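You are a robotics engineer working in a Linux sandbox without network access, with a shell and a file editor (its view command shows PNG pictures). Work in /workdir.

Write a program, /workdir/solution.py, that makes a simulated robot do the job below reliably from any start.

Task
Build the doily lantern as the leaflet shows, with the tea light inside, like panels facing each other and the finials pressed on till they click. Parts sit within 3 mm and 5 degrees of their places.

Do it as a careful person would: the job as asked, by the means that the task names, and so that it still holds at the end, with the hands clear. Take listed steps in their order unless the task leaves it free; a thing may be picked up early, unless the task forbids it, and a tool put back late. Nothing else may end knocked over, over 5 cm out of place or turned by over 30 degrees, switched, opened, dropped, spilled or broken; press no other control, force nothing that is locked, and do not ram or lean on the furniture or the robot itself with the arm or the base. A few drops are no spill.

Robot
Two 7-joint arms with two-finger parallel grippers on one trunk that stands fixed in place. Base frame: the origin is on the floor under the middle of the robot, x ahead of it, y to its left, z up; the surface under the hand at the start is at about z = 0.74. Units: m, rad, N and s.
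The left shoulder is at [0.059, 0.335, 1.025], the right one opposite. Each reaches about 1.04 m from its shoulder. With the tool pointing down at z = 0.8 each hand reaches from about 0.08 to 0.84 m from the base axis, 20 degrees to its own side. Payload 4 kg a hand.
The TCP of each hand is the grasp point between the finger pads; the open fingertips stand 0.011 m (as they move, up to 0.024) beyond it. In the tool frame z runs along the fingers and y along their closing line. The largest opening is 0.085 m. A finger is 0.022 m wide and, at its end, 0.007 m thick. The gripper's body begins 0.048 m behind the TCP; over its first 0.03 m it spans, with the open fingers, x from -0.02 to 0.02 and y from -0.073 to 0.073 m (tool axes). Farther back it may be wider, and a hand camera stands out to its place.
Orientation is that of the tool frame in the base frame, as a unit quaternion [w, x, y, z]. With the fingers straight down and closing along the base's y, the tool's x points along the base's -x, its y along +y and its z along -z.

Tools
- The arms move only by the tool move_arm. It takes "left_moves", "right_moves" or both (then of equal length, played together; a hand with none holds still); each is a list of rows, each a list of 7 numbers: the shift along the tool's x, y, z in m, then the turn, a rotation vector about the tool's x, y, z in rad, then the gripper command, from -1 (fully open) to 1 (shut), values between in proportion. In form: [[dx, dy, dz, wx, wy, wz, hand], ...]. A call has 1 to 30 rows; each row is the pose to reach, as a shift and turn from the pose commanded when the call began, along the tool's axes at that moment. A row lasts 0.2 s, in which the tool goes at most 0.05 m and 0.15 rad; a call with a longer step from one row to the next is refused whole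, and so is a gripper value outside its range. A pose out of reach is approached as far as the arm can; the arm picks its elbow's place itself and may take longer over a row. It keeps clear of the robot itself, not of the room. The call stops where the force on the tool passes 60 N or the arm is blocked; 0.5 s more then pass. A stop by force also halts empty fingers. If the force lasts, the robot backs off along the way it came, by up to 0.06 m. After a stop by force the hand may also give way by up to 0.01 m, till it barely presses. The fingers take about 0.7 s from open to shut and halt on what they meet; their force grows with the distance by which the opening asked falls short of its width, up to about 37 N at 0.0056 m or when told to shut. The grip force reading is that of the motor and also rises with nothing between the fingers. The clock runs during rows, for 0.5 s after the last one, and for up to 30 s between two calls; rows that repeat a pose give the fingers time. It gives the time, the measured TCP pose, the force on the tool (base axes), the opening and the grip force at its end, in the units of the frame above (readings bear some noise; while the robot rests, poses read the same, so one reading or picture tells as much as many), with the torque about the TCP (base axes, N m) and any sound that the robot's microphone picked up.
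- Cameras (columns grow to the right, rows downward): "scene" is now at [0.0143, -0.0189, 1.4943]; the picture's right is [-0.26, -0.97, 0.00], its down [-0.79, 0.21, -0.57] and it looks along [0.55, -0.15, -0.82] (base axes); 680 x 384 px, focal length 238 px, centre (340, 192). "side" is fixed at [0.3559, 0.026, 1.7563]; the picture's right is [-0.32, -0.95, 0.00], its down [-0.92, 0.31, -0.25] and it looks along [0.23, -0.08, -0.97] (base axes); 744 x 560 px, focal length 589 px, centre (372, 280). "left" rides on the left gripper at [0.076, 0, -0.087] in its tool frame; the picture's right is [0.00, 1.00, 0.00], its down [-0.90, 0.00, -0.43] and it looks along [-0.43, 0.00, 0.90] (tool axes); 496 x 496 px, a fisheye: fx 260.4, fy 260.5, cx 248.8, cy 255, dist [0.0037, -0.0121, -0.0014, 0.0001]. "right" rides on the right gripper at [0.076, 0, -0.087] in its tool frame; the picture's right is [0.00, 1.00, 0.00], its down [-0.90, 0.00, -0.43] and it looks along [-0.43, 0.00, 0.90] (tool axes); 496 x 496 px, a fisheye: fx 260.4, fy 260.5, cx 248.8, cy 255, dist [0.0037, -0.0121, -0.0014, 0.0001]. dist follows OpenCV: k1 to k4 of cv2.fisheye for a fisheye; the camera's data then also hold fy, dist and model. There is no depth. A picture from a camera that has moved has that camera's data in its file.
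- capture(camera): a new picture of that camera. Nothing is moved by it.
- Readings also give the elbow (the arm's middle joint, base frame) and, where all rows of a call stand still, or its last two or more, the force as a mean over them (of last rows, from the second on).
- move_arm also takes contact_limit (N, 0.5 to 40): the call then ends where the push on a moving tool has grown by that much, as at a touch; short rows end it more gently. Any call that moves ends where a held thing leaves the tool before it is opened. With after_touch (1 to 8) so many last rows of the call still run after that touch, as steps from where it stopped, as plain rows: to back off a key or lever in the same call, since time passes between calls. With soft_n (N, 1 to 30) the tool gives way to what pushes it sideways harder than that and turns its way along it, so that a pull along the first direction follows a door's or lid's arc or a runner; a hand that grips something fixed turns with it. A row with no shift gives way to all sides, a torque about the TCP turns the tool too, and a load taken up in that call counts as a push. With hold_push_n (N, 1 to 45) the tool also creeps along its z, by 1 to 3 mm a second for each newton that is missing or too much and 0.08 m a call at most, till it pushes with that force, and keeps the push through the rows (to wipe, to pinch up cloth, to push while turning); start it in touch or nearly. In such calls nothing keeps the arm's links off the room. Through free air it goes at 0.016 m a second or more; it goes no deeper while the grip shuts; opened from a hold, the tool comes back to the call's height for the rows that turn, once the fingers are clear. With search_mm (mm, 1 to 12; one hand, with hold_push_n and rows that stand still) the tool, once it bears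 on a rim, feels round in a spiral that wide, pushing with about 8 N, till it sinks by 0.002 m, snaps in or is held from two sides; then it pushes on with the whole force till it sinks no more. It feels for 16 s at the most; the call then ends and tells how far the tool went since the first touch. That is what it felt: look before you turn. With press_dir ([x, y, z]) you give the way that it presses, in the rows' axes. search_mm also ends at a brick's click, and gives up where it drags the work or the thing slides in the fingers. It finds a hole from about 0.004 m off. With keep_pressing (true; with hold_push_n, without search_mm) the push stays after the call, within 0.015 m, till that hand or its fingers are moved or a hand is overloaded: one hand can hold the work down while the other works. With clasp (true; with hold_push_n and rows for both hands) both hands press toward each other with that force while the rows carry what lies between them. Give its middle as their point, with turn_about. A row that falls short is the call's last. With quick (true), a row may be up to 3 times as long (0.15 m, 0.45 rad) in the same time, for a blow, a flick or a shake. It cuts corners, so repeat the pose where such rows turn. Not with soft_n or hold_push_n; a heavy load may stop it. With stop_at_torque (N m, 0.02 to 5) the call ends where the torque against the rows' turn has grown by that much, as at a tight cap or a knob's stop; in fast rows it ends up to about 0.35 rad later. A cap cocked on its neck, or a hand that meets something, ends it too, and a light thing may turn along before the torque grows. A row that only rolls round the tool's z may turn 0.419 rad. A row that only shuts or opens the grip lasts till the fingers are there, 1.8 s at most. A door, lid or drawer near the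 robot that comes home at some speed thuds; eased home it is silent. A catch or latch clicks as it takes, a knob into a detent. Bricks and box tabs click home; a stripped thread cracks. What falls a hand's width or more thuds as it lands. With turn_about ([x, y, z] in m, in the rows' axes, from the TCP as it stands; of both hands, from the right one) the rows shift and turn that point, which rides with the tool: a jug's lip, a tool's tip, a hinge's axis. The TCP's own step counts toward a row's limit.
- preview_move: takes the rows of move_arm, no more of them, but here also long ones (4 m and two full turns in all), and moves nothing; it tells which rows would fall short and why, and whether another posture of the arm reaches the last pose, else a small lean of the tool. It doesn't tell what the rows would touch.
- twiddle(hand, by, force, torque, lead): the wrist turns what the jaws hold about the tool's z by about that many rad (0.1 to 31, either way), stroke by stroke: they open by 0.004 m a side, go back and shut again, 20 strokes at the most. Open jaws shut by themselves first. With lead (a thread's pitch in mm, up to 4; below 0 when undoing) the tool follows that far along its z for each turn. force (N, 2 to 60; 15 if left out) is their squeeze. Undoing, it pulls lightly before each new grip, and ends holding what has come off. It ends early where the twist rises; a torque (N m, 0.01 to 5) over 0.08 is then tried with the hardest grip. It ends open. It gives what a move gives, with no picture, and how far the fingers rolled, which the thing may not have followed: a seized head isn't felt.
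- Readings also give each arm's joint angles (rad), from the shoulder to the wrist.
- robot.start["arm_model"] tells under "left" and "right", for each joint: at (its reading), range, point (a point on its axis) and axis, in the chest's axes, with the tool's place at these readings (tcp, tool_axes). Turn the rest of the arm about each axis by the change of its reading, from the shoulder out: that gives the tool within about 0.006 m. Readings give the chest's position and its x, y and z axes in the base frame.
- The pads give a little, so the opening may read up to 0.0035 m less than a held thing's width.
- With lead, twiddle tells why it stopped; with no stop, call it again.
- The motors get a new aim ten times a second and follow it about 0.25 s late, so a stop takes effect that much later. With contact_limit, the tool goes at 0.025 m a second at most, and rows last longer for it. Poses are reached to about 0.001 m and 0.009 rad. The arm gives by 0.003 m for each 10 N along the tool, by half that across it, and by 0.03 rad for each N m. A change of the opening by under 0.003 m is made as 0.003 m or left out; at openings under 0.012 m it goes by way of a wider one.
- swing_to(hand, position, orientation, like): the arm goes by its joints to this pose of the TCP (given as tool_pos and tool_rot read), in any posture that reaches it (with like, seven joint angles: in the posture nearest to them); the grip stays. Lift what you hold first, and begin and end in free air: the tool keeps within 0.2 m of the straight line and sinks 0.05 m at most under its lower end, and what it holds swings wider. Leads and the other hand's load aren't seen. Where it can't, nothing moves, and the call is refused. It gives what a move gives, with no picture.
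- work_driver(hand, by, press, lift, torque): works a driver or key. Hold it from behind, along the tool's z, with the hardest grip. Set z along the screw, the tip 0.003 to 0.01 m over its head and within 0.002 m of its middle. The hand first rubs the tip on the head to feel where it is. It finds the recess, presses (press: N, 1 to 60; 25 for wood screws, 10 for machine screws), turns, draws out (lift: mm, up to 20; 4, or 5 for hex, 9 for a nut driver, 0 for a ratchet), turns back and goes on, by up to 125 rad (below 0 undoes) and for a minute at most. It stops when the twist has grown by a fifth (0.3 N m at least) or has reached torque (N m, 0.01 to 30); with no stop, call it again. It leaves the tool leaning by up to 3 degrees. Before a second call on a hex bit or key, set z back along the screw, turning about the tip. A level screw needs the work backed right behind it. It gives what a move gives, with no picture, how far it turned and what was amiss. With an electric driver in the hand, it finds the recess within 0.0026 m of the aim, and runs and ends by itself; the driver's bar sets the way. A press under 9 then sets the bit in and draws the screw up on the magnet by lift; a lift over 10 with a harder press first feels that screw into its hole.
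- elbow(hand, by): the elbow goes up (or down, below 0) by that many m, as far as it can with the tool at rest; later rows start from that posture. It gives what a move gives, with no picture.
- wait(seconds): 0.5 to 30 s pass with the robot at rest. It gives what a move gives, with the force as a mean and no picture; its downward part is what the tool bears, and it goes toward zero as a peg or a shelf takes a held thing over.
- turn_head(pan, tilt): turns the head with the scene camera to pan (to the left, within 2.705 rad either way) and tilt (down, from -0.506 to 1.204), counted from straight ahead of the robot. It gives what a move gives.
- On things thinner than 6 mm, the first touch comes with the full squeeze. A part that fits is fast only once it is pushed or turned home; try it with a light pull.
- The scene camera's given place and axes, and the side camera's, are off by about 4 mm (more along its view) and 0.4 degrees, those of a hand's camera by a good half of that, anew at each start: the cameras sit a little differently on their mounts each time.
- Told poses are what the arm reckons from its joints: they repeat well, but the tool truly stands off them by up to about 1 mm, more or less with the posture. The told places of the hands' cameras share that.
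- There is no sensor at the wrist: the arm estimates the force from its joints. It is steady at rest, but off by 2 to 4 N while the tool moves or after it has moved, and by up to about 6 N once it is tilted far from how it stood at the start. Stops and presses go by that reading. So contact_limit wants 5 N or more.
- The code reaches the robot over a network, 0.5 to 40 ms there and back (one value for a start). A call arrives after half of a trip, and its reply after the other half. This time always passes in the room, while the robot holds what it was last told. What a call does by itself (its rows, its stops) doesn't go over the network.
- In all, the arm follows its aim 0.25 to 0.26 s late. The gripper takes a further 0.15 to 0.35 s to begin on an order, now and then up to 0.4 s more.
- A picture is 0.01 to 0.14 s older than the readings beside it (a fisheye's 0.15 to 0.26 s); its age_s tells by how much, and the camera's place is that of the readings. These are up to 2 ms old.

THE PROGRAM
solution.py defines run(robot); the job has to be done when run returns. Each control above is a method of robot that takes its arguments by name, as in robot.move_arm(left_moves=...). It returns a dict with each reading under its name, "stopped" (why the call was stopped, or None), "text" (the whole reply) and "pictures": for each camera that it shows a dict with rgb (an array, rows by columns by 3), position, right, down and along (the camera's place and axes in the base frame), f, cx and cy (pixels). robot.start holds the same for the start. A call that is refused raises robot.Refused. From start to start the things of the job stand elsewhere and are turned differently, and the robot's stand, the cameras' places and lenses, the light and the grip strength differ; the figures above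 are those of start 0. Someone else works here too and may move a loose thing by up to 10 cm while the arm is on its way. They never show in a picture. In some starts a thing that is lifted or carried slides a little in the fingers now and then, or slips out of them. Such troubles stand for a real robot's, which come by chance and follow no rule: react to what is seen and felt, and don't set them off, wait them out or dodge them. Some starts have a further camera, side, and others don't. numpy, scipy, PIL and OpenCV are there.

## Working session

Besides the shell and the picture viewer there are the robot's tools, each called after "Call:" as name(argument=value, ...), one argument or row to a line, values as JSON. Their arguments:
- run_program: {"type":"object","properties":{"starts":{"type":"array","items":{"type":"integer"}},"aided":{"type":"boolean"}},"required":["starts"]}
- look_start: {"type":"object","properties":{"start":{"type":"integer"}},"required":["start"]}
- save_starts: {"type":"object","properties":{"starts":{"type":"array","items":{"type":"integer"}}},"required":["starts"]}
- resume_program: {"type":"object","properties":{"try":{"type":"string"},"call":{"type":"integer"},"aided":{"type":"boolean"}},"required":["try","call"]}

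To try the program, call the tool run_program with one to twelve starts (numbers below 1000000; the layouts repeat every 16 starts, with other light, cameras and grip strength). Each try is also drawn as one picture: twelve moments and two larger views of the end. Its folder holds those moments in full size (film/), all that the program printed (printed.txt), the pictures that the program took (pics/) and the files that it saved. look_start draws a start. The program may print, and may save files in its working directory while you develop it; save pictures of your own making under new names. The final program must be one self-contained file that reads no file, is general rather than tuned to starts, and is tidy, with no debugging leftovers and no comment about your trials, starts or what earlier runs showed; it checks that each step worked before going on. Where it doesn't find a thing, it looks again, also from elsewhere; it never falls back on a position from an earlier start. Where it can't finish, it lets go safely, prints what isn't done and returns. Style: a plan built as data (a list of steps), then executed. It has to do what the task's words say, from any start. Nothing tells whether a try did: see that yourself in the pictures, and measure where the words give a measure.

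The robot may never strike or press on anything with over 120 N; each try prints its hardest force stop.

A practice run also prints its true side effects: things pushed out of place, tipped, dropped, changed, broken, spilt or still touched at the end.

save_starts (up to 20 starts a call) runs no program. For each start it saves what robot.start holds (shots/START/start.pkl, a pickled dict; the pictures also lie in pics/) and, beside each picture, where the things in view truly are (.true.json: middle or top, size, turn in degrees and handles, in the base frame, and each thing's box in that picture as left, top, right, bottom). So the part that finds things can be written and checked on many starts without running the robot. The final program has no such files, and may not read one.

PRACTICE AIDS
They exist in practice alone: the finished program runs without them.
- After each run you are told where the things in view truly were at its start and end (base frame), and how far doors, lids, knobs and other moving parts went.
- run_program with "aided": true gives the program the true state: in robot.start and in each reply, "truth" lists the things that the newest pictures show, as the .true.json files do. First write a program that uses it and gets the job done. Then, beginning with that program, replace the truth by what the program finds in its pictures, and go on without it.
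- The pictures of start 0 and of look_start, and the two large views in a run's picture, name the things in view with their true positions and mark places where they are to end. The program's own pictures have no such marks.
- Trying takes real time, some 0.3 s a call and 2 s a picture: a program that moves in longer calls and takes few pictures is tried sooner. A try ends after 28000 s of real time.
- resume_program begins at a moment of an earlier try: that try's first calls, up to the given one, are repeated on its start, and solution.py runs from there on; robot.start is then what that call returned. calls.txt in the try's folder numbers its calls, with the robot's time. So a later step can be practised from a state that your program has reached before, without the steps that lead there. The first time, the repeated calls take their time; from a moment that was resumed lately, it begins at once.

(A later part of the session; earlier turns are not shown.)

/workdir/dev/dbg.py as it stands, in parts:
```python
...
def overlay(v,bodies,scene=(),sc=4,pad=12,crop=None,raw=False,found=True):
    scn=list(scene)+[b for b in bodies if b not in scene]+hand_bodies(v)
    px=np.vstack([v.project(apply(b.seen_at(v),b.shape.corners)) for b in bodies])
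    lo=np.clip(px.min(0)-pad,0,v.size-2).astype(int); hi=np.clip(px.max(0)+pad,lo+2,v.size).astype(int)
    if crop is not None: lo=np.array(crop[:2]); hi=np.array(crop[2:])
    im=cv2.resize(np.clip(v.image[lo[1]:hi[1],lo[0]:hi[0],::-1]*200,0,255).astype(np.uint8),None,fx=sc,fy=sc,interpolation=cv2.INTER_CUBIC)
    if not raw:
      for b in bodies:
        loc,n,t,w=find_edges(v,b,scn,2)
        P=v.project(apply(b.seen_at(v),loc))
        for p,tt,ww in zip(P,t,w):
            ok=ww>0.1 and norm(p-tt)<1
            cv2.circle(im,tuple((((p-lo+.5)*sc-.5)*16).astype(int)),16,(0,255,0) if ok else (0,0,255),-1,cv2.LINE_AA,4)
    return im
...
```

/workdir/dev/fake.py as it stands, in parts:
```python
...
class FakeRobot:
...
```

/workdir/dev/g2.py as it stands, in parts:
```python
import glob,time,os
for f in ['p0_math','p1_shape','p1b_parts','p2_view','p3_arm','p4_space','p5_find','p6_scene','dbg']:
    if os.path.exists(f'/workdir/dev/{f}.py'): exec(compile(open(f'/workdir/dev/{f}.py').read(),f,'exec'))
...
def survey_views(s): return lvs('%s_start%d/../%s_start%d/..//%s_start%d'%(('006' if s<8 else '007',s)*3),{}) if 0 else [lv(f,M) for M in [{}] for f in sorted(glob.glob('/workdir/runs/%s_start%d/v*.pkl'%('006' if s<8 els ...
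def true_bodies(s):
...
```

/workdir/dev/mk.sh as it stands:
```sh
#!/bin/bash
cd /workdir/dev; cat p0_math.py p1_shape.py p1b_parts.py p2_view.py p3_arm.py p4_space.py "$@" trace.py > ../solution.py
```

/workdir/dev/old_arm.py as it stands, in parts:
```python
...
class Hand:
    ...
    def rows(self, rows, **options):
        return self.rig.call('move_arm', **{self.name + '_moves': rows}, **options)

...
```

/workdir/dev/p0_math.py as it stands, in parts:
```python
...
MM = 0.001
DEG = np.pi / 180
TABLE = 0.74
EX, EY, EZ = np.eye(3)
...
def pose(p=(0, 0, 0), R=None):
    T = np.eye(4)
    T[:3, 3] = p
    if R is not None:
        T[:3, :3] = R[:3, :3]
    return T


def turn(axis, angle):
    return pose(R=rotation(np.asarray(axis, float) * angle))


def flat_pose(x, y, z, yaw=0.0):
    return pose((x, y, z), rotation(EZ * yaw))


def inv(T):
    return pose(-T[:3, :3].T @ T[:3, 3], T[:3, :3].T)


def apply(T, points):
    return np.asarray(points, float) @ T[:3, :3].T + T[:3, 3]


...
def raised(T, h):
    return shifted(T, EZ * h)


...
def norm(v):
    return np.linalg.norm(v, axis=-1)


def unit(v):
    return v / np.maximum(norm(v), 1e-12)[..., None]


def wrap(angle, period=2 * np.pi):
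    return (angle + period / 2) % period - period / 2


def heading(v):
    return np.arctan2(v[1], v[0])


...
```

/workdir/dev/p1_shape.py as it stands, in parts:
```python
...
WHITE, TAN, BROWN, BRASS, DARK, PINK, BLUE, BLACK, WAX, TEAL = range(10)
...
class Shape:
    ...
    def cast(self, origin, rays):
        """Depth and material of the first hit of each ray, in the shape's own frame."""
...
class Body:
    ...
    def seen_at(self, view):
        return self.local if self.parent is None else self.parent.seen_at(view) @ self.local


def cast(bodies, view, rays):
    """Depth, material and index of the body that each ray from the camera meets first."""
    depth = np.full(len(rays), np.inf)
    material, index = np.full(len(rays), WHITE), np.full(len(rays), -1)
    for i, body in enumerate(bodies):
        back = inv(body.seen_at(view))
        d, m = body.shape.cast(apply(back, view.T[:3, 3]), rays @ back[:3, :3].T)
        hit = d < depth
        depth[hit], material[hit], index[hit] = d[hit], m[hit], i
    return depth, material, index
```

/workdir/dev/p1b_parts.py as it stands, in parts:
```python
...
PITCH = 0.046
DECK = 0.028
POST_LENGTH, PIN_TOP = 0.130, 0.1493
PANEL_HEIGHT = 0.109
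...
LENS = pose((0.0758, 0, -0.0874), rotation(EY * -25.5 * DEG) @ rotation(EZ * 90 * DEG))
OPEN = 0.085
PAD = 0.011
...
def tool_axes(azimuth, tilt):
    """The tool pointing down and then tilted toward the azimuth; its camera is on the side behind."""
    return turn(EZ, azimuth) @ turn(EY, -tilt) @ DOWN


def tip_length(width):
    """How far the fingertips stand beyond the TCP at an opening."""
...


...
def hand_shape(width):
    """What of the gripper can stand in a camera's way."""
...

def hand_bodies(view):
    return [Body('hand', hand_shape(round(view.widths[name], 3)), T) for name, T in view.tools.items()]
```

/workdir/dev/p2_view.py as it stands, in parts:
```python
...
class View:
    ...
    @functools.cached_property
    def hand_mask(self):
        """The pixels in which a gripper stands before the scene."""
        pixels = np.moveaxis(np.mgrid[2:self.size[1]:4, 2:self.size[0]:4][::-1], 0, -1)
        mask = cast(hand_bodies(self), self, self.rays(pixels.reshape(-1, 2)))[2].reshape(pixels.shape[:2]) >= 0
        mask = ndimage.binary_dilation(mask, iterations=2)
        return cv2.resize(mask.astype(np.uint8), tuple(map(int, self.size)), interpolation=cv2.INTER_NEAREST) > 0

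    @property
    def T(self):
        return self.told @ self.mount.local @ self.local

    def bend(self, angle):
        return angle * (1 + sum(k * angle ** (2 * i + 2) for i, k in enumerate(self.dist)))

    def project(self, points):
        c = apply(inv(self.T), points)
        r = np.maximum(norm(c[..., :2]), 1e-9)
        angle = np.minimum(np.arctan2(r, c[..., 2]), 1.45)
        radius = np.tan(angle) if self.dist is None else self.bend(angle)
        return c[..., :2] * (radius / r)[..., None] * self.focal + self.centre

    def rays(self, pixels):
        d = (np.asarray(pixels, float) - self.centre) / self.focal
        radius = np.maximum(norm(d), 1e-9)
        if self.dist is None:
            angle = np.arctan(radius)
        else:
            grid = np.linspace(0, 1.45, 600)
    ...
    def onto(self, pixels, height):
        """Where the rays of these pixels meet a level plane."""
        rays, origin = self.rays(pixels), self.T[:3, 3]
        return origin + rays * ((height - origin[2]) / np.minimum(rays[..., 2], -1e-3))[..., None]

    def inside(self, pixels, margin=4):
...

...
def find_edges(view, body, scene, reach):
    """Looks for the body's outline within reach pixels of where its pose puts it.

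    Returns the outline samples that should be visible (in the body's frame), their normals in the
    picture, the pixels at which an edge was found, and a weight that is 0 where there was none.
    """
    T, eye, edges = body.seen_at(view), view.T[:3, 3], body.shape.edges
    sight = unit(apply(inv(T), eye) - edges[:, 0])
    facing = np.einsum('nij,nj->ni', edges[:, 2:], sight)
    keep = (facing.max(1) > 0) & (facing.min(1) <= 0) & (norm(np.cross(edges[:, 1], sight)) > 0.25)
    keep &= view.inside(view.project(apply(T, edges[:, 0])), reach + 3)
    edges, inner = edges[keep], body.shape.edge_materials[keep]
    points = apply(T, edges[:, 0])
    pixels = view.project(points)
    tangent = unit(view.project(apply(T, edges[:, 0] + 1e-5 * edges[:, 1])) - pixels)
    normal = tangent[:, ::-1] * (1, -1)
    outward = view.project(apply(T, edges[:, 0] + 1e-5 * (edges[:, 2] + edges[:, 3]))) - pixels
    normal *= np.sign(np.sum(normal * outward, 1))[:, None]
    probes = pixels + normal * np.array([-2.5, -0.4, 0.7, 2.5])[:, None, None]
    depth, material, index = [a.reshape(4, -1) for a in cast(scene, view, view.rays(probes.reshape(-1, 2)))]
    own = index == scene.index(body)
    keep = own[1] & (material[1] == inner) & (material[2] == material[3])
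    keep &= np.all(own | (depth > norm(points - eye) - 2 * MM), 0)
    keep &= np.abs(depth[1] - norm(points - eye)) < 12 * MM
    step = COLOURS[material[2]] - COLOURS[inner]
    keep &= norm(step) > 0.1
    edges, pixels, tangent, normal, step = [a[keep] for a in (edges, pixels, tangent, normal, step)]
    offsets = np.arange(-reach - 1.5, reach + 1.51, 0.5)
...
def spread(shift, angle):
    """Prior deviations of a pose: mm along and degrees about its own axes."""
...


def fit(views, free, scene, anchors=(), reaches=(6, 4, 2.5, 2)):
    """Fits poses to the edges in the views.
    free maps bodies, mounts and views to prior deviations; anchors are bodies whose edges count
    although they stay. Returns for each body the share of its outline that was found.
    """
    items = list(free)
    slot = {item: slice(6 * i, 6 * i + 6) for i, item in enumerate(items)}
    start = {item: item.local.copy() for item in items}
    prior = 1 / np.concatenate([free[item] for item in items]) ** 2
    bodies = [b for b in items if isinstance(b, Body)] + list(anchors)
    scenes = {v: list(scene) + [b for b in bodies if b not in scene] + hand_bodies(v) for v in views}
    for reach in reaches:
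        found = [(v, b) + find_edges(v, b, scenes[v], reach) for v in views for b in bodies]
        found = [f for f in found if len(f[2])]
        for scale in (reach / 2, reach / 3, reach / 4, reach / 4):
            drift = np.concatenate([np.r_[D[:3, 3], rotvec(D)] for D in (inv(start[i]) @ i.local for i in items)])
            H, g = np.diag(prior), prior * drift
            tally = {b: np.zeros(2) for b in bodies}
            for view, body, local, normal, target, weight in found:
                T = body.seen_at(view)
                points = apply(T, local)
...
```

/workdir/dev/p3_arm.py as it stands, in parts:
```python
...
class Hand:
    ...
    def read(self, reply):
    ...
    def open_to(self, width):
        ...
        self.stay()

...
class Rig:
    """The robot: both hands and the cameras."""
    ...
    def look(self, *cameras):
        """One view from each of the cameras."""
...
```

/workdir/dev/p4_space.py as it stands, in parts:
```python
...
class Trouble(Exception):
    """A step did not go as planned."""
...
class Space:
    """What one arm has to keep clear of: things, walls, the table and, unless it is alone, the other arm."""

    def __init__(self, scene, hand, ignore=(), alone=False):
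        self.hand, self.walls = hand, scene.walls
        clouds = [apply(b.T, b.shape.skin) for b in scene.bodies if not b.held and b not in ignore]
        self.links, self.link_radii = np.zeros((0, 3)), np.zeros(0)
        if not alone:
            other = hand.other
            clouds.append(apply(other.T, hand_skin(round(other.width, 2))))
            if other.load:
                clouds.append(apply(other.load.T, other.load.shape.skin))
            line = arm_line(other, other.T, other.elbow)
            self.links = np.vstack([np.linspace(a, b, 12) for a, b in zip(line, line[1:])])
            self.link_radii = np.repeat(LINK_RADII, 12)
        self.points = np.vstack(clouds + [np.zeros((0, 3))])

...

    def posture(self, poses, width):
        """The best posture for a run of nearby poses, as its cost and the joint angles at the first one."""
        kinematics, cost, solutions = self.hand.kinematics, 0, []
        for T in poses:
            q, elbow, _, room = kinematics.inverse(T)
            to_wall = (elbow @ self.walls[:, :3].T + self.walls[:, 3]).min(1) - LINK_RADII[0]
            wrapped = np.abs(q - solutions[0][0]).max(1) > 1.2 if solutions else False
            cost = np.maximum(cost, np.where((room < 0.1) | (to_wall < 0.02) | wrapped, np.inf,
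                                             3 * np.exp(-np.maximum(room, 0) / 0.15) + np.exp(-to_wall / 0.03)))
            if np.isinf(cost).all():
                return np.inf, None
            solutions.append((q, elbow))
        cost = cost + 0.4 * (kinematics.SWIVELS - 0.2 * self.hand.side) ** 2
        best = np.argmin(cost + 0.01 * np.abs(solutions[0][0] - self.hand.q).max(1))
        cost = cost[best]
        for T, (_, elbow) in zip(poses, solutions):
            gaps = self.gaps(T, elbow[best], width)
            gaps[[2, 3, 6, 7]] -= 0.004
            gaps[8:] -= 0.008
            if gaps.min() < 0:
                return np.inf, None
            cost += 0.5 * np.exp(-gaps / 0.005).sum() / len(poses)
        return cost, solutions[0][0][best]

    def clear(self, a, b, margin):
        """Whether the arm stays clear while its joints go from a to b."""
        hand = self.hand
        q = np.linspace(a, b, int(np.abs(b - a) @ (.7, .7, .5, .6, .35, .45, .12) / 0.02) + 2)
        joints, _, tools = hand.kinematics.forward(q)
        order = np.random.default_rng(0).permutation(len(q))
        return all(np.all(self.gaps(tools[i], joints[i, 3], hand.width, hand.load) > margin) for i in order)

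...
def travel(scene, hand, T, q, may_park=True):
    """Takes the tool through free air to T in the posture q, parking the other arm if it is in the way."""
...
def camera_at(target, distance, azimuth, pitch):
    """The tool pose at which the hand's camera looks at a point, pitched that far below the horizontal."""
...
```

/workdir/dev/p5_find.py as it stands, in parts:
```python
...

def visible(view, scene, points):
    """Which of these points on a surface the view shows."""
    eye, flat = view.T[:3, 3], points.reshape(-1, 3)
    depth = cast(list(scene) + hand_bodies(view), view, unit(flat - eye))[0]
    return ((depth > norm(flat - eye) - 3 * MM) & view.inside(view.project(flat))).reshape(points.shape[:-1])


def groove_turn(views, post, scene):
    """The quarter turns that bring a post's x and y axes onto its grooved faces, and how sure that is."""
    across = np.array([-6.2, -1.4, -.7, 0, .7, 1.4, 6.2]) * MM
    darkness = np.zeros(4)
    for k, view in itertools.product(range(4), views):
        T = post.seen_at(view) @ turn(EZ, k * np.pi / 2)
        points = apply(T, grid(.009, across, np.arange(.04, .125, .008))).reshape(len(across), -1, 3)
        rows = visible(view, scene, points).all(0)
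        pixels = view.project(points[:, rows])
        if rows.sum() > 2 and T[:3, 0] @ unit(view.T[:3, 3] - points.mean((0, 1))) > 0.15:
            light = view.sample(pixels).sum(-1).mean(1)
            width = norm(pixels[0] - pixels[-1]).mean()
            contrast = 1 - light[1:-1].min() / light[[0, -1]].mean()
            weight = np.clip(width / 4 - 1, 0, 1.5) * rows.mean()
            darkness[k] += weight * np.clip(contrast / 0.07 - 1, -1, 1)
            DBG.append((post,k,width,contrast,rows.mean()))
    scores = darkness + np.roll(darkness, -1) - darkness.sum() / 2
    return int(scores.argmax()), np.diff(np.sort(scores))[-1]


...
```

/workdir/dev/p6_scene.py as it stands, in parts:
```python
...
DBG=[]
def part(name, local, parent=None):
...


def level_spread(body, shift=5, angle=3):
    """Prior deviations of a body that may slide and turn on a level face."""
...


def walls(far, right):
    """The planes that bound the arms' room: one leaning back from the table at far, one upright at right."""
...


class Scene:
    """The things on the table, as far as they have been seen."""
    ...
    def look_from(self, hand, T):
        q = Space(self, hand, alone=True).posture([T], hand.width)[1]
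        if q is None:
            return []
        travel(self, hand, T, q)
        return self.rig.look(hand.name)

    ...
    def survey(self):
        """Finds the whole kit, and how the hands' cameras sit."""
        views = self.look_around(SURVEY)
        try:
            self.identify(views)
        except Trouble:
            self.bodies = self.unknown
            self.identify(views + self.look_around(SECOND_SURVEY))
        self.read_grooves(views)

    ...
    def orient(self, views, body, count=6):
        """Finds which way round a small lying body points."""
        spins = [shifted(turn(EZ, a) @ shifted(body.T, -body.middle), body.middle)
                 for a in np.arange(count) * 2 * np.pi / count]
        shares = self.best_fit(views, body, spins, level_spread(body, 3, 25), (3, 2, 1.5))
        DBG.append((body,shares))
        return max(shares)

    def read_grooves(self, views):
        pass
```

```bash
cd /workdir/dev
python - <<'E'
s=open('p1_shape.py').read()
a=s.index('def cast(bodies')
s=s[:a]+'''def cast(placed, eye, rays):
    """Depth, material and index of the first of the placed shapes (shape, pose) that each ray meets."""
    depth = np.full(len(rays), np.inf)
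    material, index = np.full(len(rays), WHITE), np.full(len(rays), -1)
    for i, (shape, T) in enumerate(placed):
        d, m = shape.cast(apply(inv(T), eye), rays @ T[:3, :3])
        hit = d < depth
        depth[hit], material[hit], index[hit] = d[hit], m[hit], i
    return depth, material, index


def in_sight(placed, eye, points):
    """Which of these points, lying on a surface or in free air, can be seen from the eye."""
    flat = points.reshape(-1, 3)
    return (cast(placed, eye, unit(flat - eye))[0] > norm(flat - eye) - 3 * MM).reshape(points.shape[:-1])


'''
open('p1_shape.py','w').write(s)
s=open('p1b_parts.py').read()
a=s.index('def hand_bodies')
s=s[:a]
open('p1b_parts.py','w').write(s)
s=open('p2_view.py').read()
s=s.replace("cast(hand_bodies(self), self, self.rays(pixels.reshape(-1, 2)))[2].reshape(pixels.shape[:2]) >= 0","cast(self.placed([]), self.eye, self.rays(pixels.reshape(-1, 2)))[2].reshape(pixels.shape[:2]) >= 0")
s=s.replace("""    def bend(self""","""    @property
    def eye(self):
        return self.T[:3, 3]

    def placed(self, bodies):
        \"\"\"The shapes and poses of these bodies and of both grippers when the picture was taken.\"\"\"
        return ([(b.shape, b.seen_at(self)) for b in bodies]
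                + [(hand_shape(round(self.widths[name], 3)), T) for name, T in self.tools.items()])

    def shows(self, bodies, points):
        return in_sight(self.placed(bodies), self.eye, points) & self.inside(self.project(points))

    def bend(self""")
s=s.replace("cast(scene, view, view.rays(probes.reshape(-1, 2)))]","cast(view.placed(scene), eye, view.rays(probes.reshape(-1, 2)))]")
s=s.replace("""    depth, material, index = [a.reshape(4, -1) for a in cast(view.placed(scene), eye, view.rays(probes.reshape(-1, 2)))]
""","""    hits = cast(view.placed(scene), eye, view.rays(probes.reshape(-1, 2)))
    depth, material, index = [a.reshape(4, -1) for a in hits]
""")
s=s.replace("body.seen_at(view), view.T[:3, 3], body.shape.edges","body.seen_at(view), view.eye, body.shape.edges").replace("self.rays(pixels), self.T[:3, 3]","self.rays(pixels), self.eye")
s=s.replace("    scenes = {v: list(scene) + [b for b in bodies if b not in scene] + hand_bodies(v) for v in views}\n","    scene = list(scene) + [b for b in bodies if b not in scene]\n").replace("scenes[v]","scene")
open('p2_view.py','w').write(s)
s=open('p5_find.py').read()
a=s.index('def visible');b=s.index('def groove_turn')
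s=s[:a]+s[b:]
s=s.replace("visible(view, scene, points)","view.shows(scene, points)").replace("view.T[:3, 3] - points","view.eye - points")
s=s.replace("""            weight = np.clip(width / 4 - 1, 0, 1.5) * rows.mean()
            darkness[k] += weight * np.clip(contrast / 0.07 - 1, -1, 1)
            DBG.append((post,k,width,contrast,rows.mean()))
""","""            weight = np.clip((width - 6) / 2, 0, 1) * np.sqrt(rows.mean())
            darkness[k] += weight * np.clip(contrast / 0.1 - 1.4, -1, 1)
""")
open('p5_find.py','w').write(s)
s=open('dbg.py').read()
s=s.replace("+hand_bodies(v)","")
open('dbg.py','w').write(s)

s=open('p6_scene.py').read()
s=s.replace("        DBG.append((body,shares))\n","").replace("DBG=[]\n","\n")
a=s.index('    def read_grooves')
s=s[:a]+'''    def viewpoint(self, hand, points, azimuths, distances, pitches, space=None, dislike=lambda eye: 0):
        """The best pose and posture from which a hand's camera sees the points, with its cost."""
        space = space or Space(self, hand, alone=True)
        placed = [(b.shape, b.T) for b in self.bodies] + space.blinds
        target, options = points.mean(0) + EZ * 0.02, []
        for azimuth, distance, pitch in itertools.product(azimuths, distances, pitches):
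            T = camera_at(target, distance, azimuth, pitch * DEG)
            options.append((4 * distance + dislike((T @ LENS)[:3, 3]), T))
        best = (np.inf, None, None)
        for cost, T in sorted(options, key=lambda option: option[0]):
            if cost < best[0]:
                effort, q = space.posture([T], hand.width, margin=0.025)
                if cost + effort < best[0]:
                    cost += effort + 3 * (1 - in_sight(placed, (T @ LENS)[:3, 3], points).mean())
                    best = min(best, (cost, T, q), key=lambda option: option[0])
        return best

    def look_at(self, points, azimuths, distances=(.2, .25, .3), pitches=(35, 48, 60), hands=None):
        """A view of the points by the empty hand that gets the best one."""
        options = [(self.viewpoint(hand, points, azimuths, distances, pitches), hand)
                   for hand in hands or self.rig.hands.values() if not hand.load]
        (_, T, q), hand = min(options, key=lambda option: option[0][0])
        if q is None:
            return []
        hand.open_to(OPEN)
        travel(self, hand, T, q)
        return self.rig.look(hand.name)

    def read_grooves(self, posts, views=()):
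        """Looks at posts from their corners until it is plain which of their faces have the grooves."""
        views, unsure = list(views), list(posts)
        for side in (45, -45, 25, -25, 70, -70):
            facing = wrap(heading(unsure[0].T[:, 0]), np.pi / 2)
            points = np.array([apply(p.T, (0, 0, PIN_TOP)) for p in unsure]) - EZ * 0.002
            fresh = self.look_at(points - EZ * 0.04, facing + (side + np.array([-10, 0, 10])) * DEG,
                                 pitches=(25, 35, 45))
            if fresh:
                fit(views + fresh, {**{p: level_spread(p, .7, 1) for p in posts}, fresh[0]: spread(1.5, .2)},
                    self.bodies, reaches=(4, 2.5, 2))
            views += fresh
            for post in list(unsure):
                quarters, certainty = groove_turn(views, post, self.bodies)
                log('groove', quarters, round(certainty, 2))
                if certainty > 0.6:
                    post.local = post.local @ turn(EZ, quarters * np.pi / 2)
                    unsure.remove(post)
            if not unsure:
                return
        raise Trouble('the grooves of a post could not be made out')


'''
s=s.replace("self.read_grooves(views)","self.read_grooves(self.posts, views)")
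open('p6_scene.py','w').write(s)

s=open('p4_space.py').read()
s=s.replace('''    def __init__(self, scene, hand, ignore=(), alone=False):
        self.hand, self.walls = hand, scene.walls
''','''    def __init__(self, scene, hand, ignore=(), alone=False):
        self.hand, self.walls, self.blinds = hand, scene.walls, []
''')
s=s.replace('''            other = hand.other
            clouds.append''','''            other = hand.other
            self.blinds = [(hand_shape(round(other.width, 3)), other.T)]
            clouds.append''')
s=s.replace("def posture(self, poses, width):","def posture(self, poses, width, margin=0.0):").replace("gaps = self.gaps(T, elbow[best], width)\n","gaps = self.gaps(T, elbow[best], width) - margin\n")
open('p4_space.py','w').write(s)
E
cat > p7_grips.py <<'E'
# ---------------------------------------------------------------- grips and the choice among them

class Grip:
    """Where the tool stands on a part: its fingertips reach depth past a point of the part's axis."""

    def __init__(self, azimuth, tilt, height, depth, width, opening, cost=0.0):
        self.width, self.opening, self.cost, self.tilt = width, opening, cost, tilt
        self.local = (pose(EZ * height) @ tool_axes(azimuth * DEG, tilt * DEG)
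                      @ pose(EZ * (depth - tip_length(width))))


def end_grip(tilt, lowest, width, opening, cost=0.0):
    """A grip from above whose lowest pad corner is at a given height of the part."""
    return Grip(0, tilt, lowest + PAD * abs(np.sin(tilt * DEG)), 0, width, opening, cost + (tilt / 20) ** 2)


def side_grip(azimuth, tilt, radius, lowest, width, opening, cost=0.0):
    """A slanting grip from the top end that can also take the part off the table as it lies."""
    s, c = abs(np.sin(tilt * DEG)), np.cos(tilt * DEG)
    depth = (radius - 1.2 * MM - PAD * c) / s
    return Grip(azimuth, tilt, lowest + depth * c + PAD * s, depth, width, opening, cost)


PANEL_GRIPS = [Grip(0, tilt, PANEL_HEIGHT, .022, .003, .018, ((tilt - 5) / 25) ** 2)
               for tilt in (-30, -15, 0, 10, 20, 30)]
GRIPS = {
    'base': [end_grip(tilt, DECK + .001, .0436, .062) for tilt in (-16, -8, 0, 8, 16)],
    'tea light': [end_grip(tilt, .0085, .038, .056) for tilt in (-24, -16, -8, 0, 8, 16, 24)],
    'post': [Grip(azimuth, tilt, .123, .022, .018, .034, ((tilt - 15) / 40) ** 2)
             for azimuth in (0, 90, 180, 270) for tilt in (-40, -25, 0, 10, 20, 30, 40)],
    'pink panel': PANEL_GRIPS,
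    'blue panel': PANEL_GRIPS,
    'roof': [end_grip(tilt, .029, .0204, .040) for tilt in (-24, -12, 0, 12, 24)],
    'finial': [side_grip(0, sign * tilt, .0079, lowest, .0158, .032, cost) for sign in (1, -1) for tilt, lowest, cost in
               ((90, -.003, 0), (80, -.002, 0), (70, -.002, 0), (58, -.004, .2), (45, -.005, .4), (32, -.004, .2))],
}
SPINS = {'base': 24, 'tea light': 24, 'post': 1, 'pink panel': 2, 'blue panel': 2, 'roof': 24, 'finial': 18}
SYMMETRY = {**SPINS, 'base': 4, 'roof': 4}
RISE = {'base': .03, 'tea light': .045, 'post': .045, 'pink panel': .04, 'blue panel': .04, 'roof': .035,
        'finial': .035}


def spins(count):
    return [turn(EZ, 2 * np.pi * k / count) for k in range(count)]


class Reach:
    """A way for a hand to be at a part with a grip: the part's pose, the tool's, and the posture above it."""

    def __init__(self, cost=np.inf, T=None, spin=None, q=None):
        self.cost, self.T, self.spin, self.q = cost, T, spin, q


def reach(space, T, grip, turns, rise):
    """The best way to have a part at T, turned in one of the ways given, in this grip."""
    best = Reach()
    for spin in turns:
        tool = T @ spin @ grip.local
        if tool[2, 2] < 0.05 and abs(tool[2, 1]) < 0.15:
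            cost, q = space.posture([raised(tool, rise), tool], (grip.width, grip.opening))
            if cost < best.cost:
                best = Reach(cost, tool, spin, q)
    return best


E
python - <<'E'
s=open('p4_space.py').read()
a=s.index("        for T, (_, elbow) in zip(poses, solutions):"); b=s.index("    def clear(")
s=s[:a]+'''        for T, (_, elbow) in zip(poses[::-1], solutions[::-1]):
            gaps = np.min([self.gaps(T, elbow[best], width) for width in widths], 0) - margin
            gaps[[2, 3, 6, 7]] -= 0.004
            gaps[8:] -= 0.008
            if gaps.min() < 0:
                return np.inf, None
            cost += 0.3 * np.exp(-gaps / 0.005).sum() / len(poses)
        return cost, solutions[0][0][best]

'''+s[b:]
s=s.replace("def posture(self, poses, width, margin=0.0):","def posture(self, poses, widths, margin=0.0):")
open('p4_space.py','w').write(s)
s=open('p6_scene.py').read()
s=s.replace("posture([T], hand.width, margin","posture([T], [OPEN], margin").replace("posture([T], hand.width)","posture([T], [hand.width])")
open('p6_scene.py','w').write(s)
s=open('g2.py').read()
s=s.replace("'p6_scene',","'p6_scene','p7_grips','p8_build','fake',")+"\nlog=print\n"
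open('g2.py','w').write(s)
E
cat > t5.py <<'E'
exec(open('g2.py').read())
rig=Rig(FakeRobot(0)); sc=Scene(rig); sc.walls=walls(.85,-.58)
base=part('base',np.eye(4)); q4=spins(4)
G={'post':[S@pose((-PITCH,-PITCH,.008)) for S in q4],'pink panel':[S@pose((0,-PITCH,DECK)) for S in q4],'roof':[pose((0,0,.138))],'finial':[S@pose((-PITCH,-PITCH,.145)) for S in q4]}
for x,y,yaw in [(.46,-.1,0),(.52,-.1,0),(.58,-.1,0),(.52,0,0),(.52,-.2,0),(.52,-.1,20),(.52,-.1,45),(.52,-.1,70)][int(sys.argv[1])::2]:
    base.local=flat_pose(x,y,TABLE,yaw*DEG); sc.bodies=[base]; print(x,y,yaw); t=time.time()
    for n,goals in G.items():
        new=[part(n,g,base) for g in goals]; sc.bodies+=new
        if n=='roof': continue
        for h in rig.hands.values():
            out=[]
            for b in new:
                sp=Space(sc,h,[b],alone=True); r=[(reach(sp,b.T,g,spins(SYMMETRY[n]),.16 if 'pan' in n else .06).cost+g.cost,g.tilt) for g in GRIPS[n]]
                out.append('%.1f@%d(%d)'%(*min(r),sum(c<3 for c,_ in r)))
            print('   ',n,h.name,*out,end='')
        print()
    print('    %.0fs'%(time.time()-t))
E
(python t5.py 0 >/tmp/a 2>&1 & python t5.py 1 > /tmp/b 2>&1; wait; cat /tmp/a /tmp/b)
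```

```text
0.46 -0.1 0
    post left 0.1@10(19) 0.0@20(12) 0.1@10(19) 0.1@10(24)    post right 0.1@20(22) 0.1@20(22) 0.1@10(22) 0.1@20(24)
    pink panel left 0.2@10(6) 0.2@10(6) 0.1@0(6) 0.2@0(6)    pink panel right 0.2@10(6) 0.2@0(6) 0.2@0(6) 0.3@10(6)
    finial left 0.4@70(12) 0.8@-32(4) 0.4@70(10) 0.4@70(10)    finial right 0.5@70(10) 0.4@70(12) 0.6@32(8) 0.5@70(12)
    5s
0.58 -0.1 0
    post left 0.0@20(14) 0.3@30(6) 0.0@20(10) 0.0@10(19)    post right 0.1@10(24) 0.0@10(19) 0.0@20(15) 0.1@10(23)
    pink panel left 0.9@20(3) 1.5@30(2) 0.3@10(5) 0.3@10(5)    pink panel right 0.1@0(6) 0.2@10(6) 0.2@10(6) 0.2@0(6)
    finial left 0.4@70(10) 0.9@-32(2) 0.4@-70(10) 0.4@70(12)    finial right 0.4@70(10) 0.5@-70(10) 0.6@32(8) 0.5@70(12)
    5s
0.52 -0.2 0
    post left 0.1@20(10) 0.4@30(4) 0.1@20(10) 0.0@20(18)    post right 0.1@20(22) 0.1@10(22) 0.1@10(21) 0.1@20(23)
    pink panel left 2.1@30(1) 1.5@30(2) 0.6@20(5) 0.5@20(5)    pink panel right 0.2@10(6) 0.2@0(6) 0.2@0(6) 0.3@10(6)
    finial left 0.4@70(10) 0.8@-32(2) 0.4@70(10) 0.4@70(12)    finial right 0.6@32(8) 0.6@-32(6) 0.6@32(10) 0.5@70(12)
    4s
0.52 -0.1 45
    post left 0.2@20(14) 0.4@20(12) 0.0@10(21) 0.0@10(21)    post right 0.1@20(24) 0.1@10(20) 0.0@20(21) 0.1@10(23)
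    pink panel left inf@-30(0) 0.7@10(6) 0.2@0(6) 0.5@10(6)    pink panel right 0.2@0(6) 0.2@0(6) 0.2@0(6) 0.2@10(6)
    finial left 0.5@32(8) 0.5@-70(8) 0.4@70(10) 0.5@70(12)    finial right 0.5@70(12) 0.6@32(8) 0.5@70(10) 0.4@70(12)
    5s
0.52 -0.1 0
    post left 0.0@10(16) 0.1@20(8) 0.0@10(16) 0.1@10(24)    post right 0.1@20(24) 0.1@10(21) 0.1@10(19) 0.1@10(24)
    pink panel left 0.5@20(5) 0.6@20(5) 0.1@10(6) 0.1@10(6)    pink panel right 0.2@0(6) 0.1@0(6) 0.1@0(6) 0.2@10(6)
    finial left 0.4@70(10) 0.9@-32(2) 0.4@70(10) 0.4@70(10)    finial right 0.5@70(10) 0.4@70(10) 0.6@32(8) 0.5@70(12)
    5s
0.52 0 0
    post left 0.1@10(22) 0.0@10(14) 0.1@10(20) 0.1@10(24)    post right 0.1@10(24) 0.1@10(20) 0.0@10(14) 0.1@10(22)
    pink panel left 0.1@10(6) 0.1@10(6) 0.1@0(6) 0.2@0(6)    pink panel right 0.1@0(6) 0.1@10(6) 0.1@10(6) 0.2@0(6)
    finial left 0.4@70(12) 0.7@-32(6) 0.4@70(10) 0.4@70(10)    finial right 0.4@70(10) 0.4@70(10) 0.6@32(4) 0.4@70(12)
    5s
0.52 -0.1 20
    post left 0.1@20(15) 0.1@20(8) 0.0@10(17) 0.1@10(22)    post right 0.1@10(23) 0.1@20(20) 0.0@10(20) 0.1@10(24)
    pink panel left 1.0@20(4) 0.3@10(5) 0.1@10(6) 0.3@10(6)    pink panel right 0.2@0(6) 0.2@10(6) 0.2@0(6) 0.2@10(6)
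    finial left 0.4@-70(10) 0.7@-32(4) 0.4@70(10) 0.4@70(12)    finial right 0.5@70(11) 0.5@70(10) 0.6@70(10) 0.5@70(12)
    5s
0.52 -0.1 70
    post left 0.1@20(8) 0.1@20(15) 0.1@10(22) 0.0@10(18)    post right 0.1@10(22) 0.1@10(18) 0.1@10(22) 0.1@20(24)
    pink panel left 1.3@20(3) 0.2@10(6) 0.1@10(6) 0.2@10(5)    pink panel right 0.1@0(6) 0.1@0(6) 0.2@0(6) 0.2@10(6)
    finial left 0.8@58(6) 0.4@70(10) 0.4@70(10) 0.4@70(12)    finial right 0.5@70(12) 0.6@-32(6) 0.4@70(10) 0.5@70(9)
    5s
```

```bash
cd /workdir; ls -la dev; cat dev/mk.sh; wc -l dev/p*.py
```

```text
total 176
drwxr-xr-x 2 agent agent  4096 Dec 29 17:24 .
drwxr-xr-x 7 agent agent  4096 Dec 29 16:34 ..
-rw-r--r-- 1 agent agent  2802 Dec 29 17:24 dbg.py
-rw-r--r-- 1 agent agent  1197 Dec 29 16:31 e1.py
-rw-r--r-- 1 agent agent  1801 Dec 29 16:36 e2.py
-rw-r--r-- 1 agent agent  1945 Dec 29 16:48 e3.py
-rw-r--r-- 1 agent agent  2612 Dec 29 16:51 e4.py
-rw-r--r-- 1 agent agent   760 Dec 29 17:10 e5.py
-rw-r--r-- 1 agent agent   694 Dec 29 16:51 eh.py
-rw-r--r-- 1 agent agent   641 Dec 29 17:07 fake.py
-rw-r--r-- 1 agent agent  2370 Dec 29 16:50 g1.py
-rw-r--r-- 1 agent agent  1566 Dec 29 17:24 g2.py
-rw-r--r-- 1 agent agent  2420 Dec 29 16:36 lib0.py
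-rwxr-xr-x 1 agent agent   133 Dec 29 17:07 mk.sh
-rw-r--r-- 1 agent agent   629 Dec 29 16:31 mont.py
-rw-r--r-- 1 agent agent  6773 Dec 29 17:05 old_arm.py
-rw-r--r-- 1 agent agent  2903 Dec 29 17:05 old_parts.py
-rw-r--r-- 1 agent agent  1708 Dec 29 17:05 p0_math.py
-rw-r--r-- 1 agent agent  6072 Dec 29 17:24 p1_shape.py
-rw-r--r-- 1 agent agent  4955 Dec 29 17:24 p1b_parts.py
-rw-r--r-- 1 agent agent 10818 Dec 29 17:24 p2_view.py
-rw-r--r-- 1 agent agent  7534 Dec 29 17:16 p3_arm.py
-rw-r--r-- 1 agent agent  9076 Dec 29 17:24 p4_space.py
-rw-r--r-- 1 agent agent  6952 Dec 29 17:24 p5_find.py
-rw-r--r-- 1 agent agent 10887 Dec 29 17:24 p6_scene.py
-rw-r--r-- 1 agent agent  3113 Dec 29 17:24 p7_grips.py
-rw-r--r-- 1 agent agent  1182 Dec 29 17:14 t1.py
-rw-r--r-- 1 agent agent  2590 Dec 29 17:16 t2.py
-rw-r--r-- 1 agent agent   703 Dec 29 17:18 t3.py
-rw-r--r-- 1 agent agent  1501 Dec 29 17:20 t4.py
-rw-r--r-- 1 agent agent  1073 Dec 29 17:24 t5.py
-rw-r--r-- 1 agent agent  1870 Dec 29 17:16 trace.py
-rw-r--r-- 1 agent agent   560 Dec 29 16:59 truth.py
#!/bin/bash
cd /workdir/dev; cat p0_math.py p1_shape.py p1b_parts.py p2_view.py p3_arm.py p4_space.py "$@" trace.py > ../solution.py
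   88 dev/p0_math.py
  132 dev/p1_shape.py
  100 dev/p1b_parts.py
  207 dev/p2_view.py
  162 dev/p3_arm.py
  189 dev/p4_space.py
  136 dev/p5_find.py
  204 dev/p6_scene.py
   65 dev/p7_grips.py
 1283 total
```

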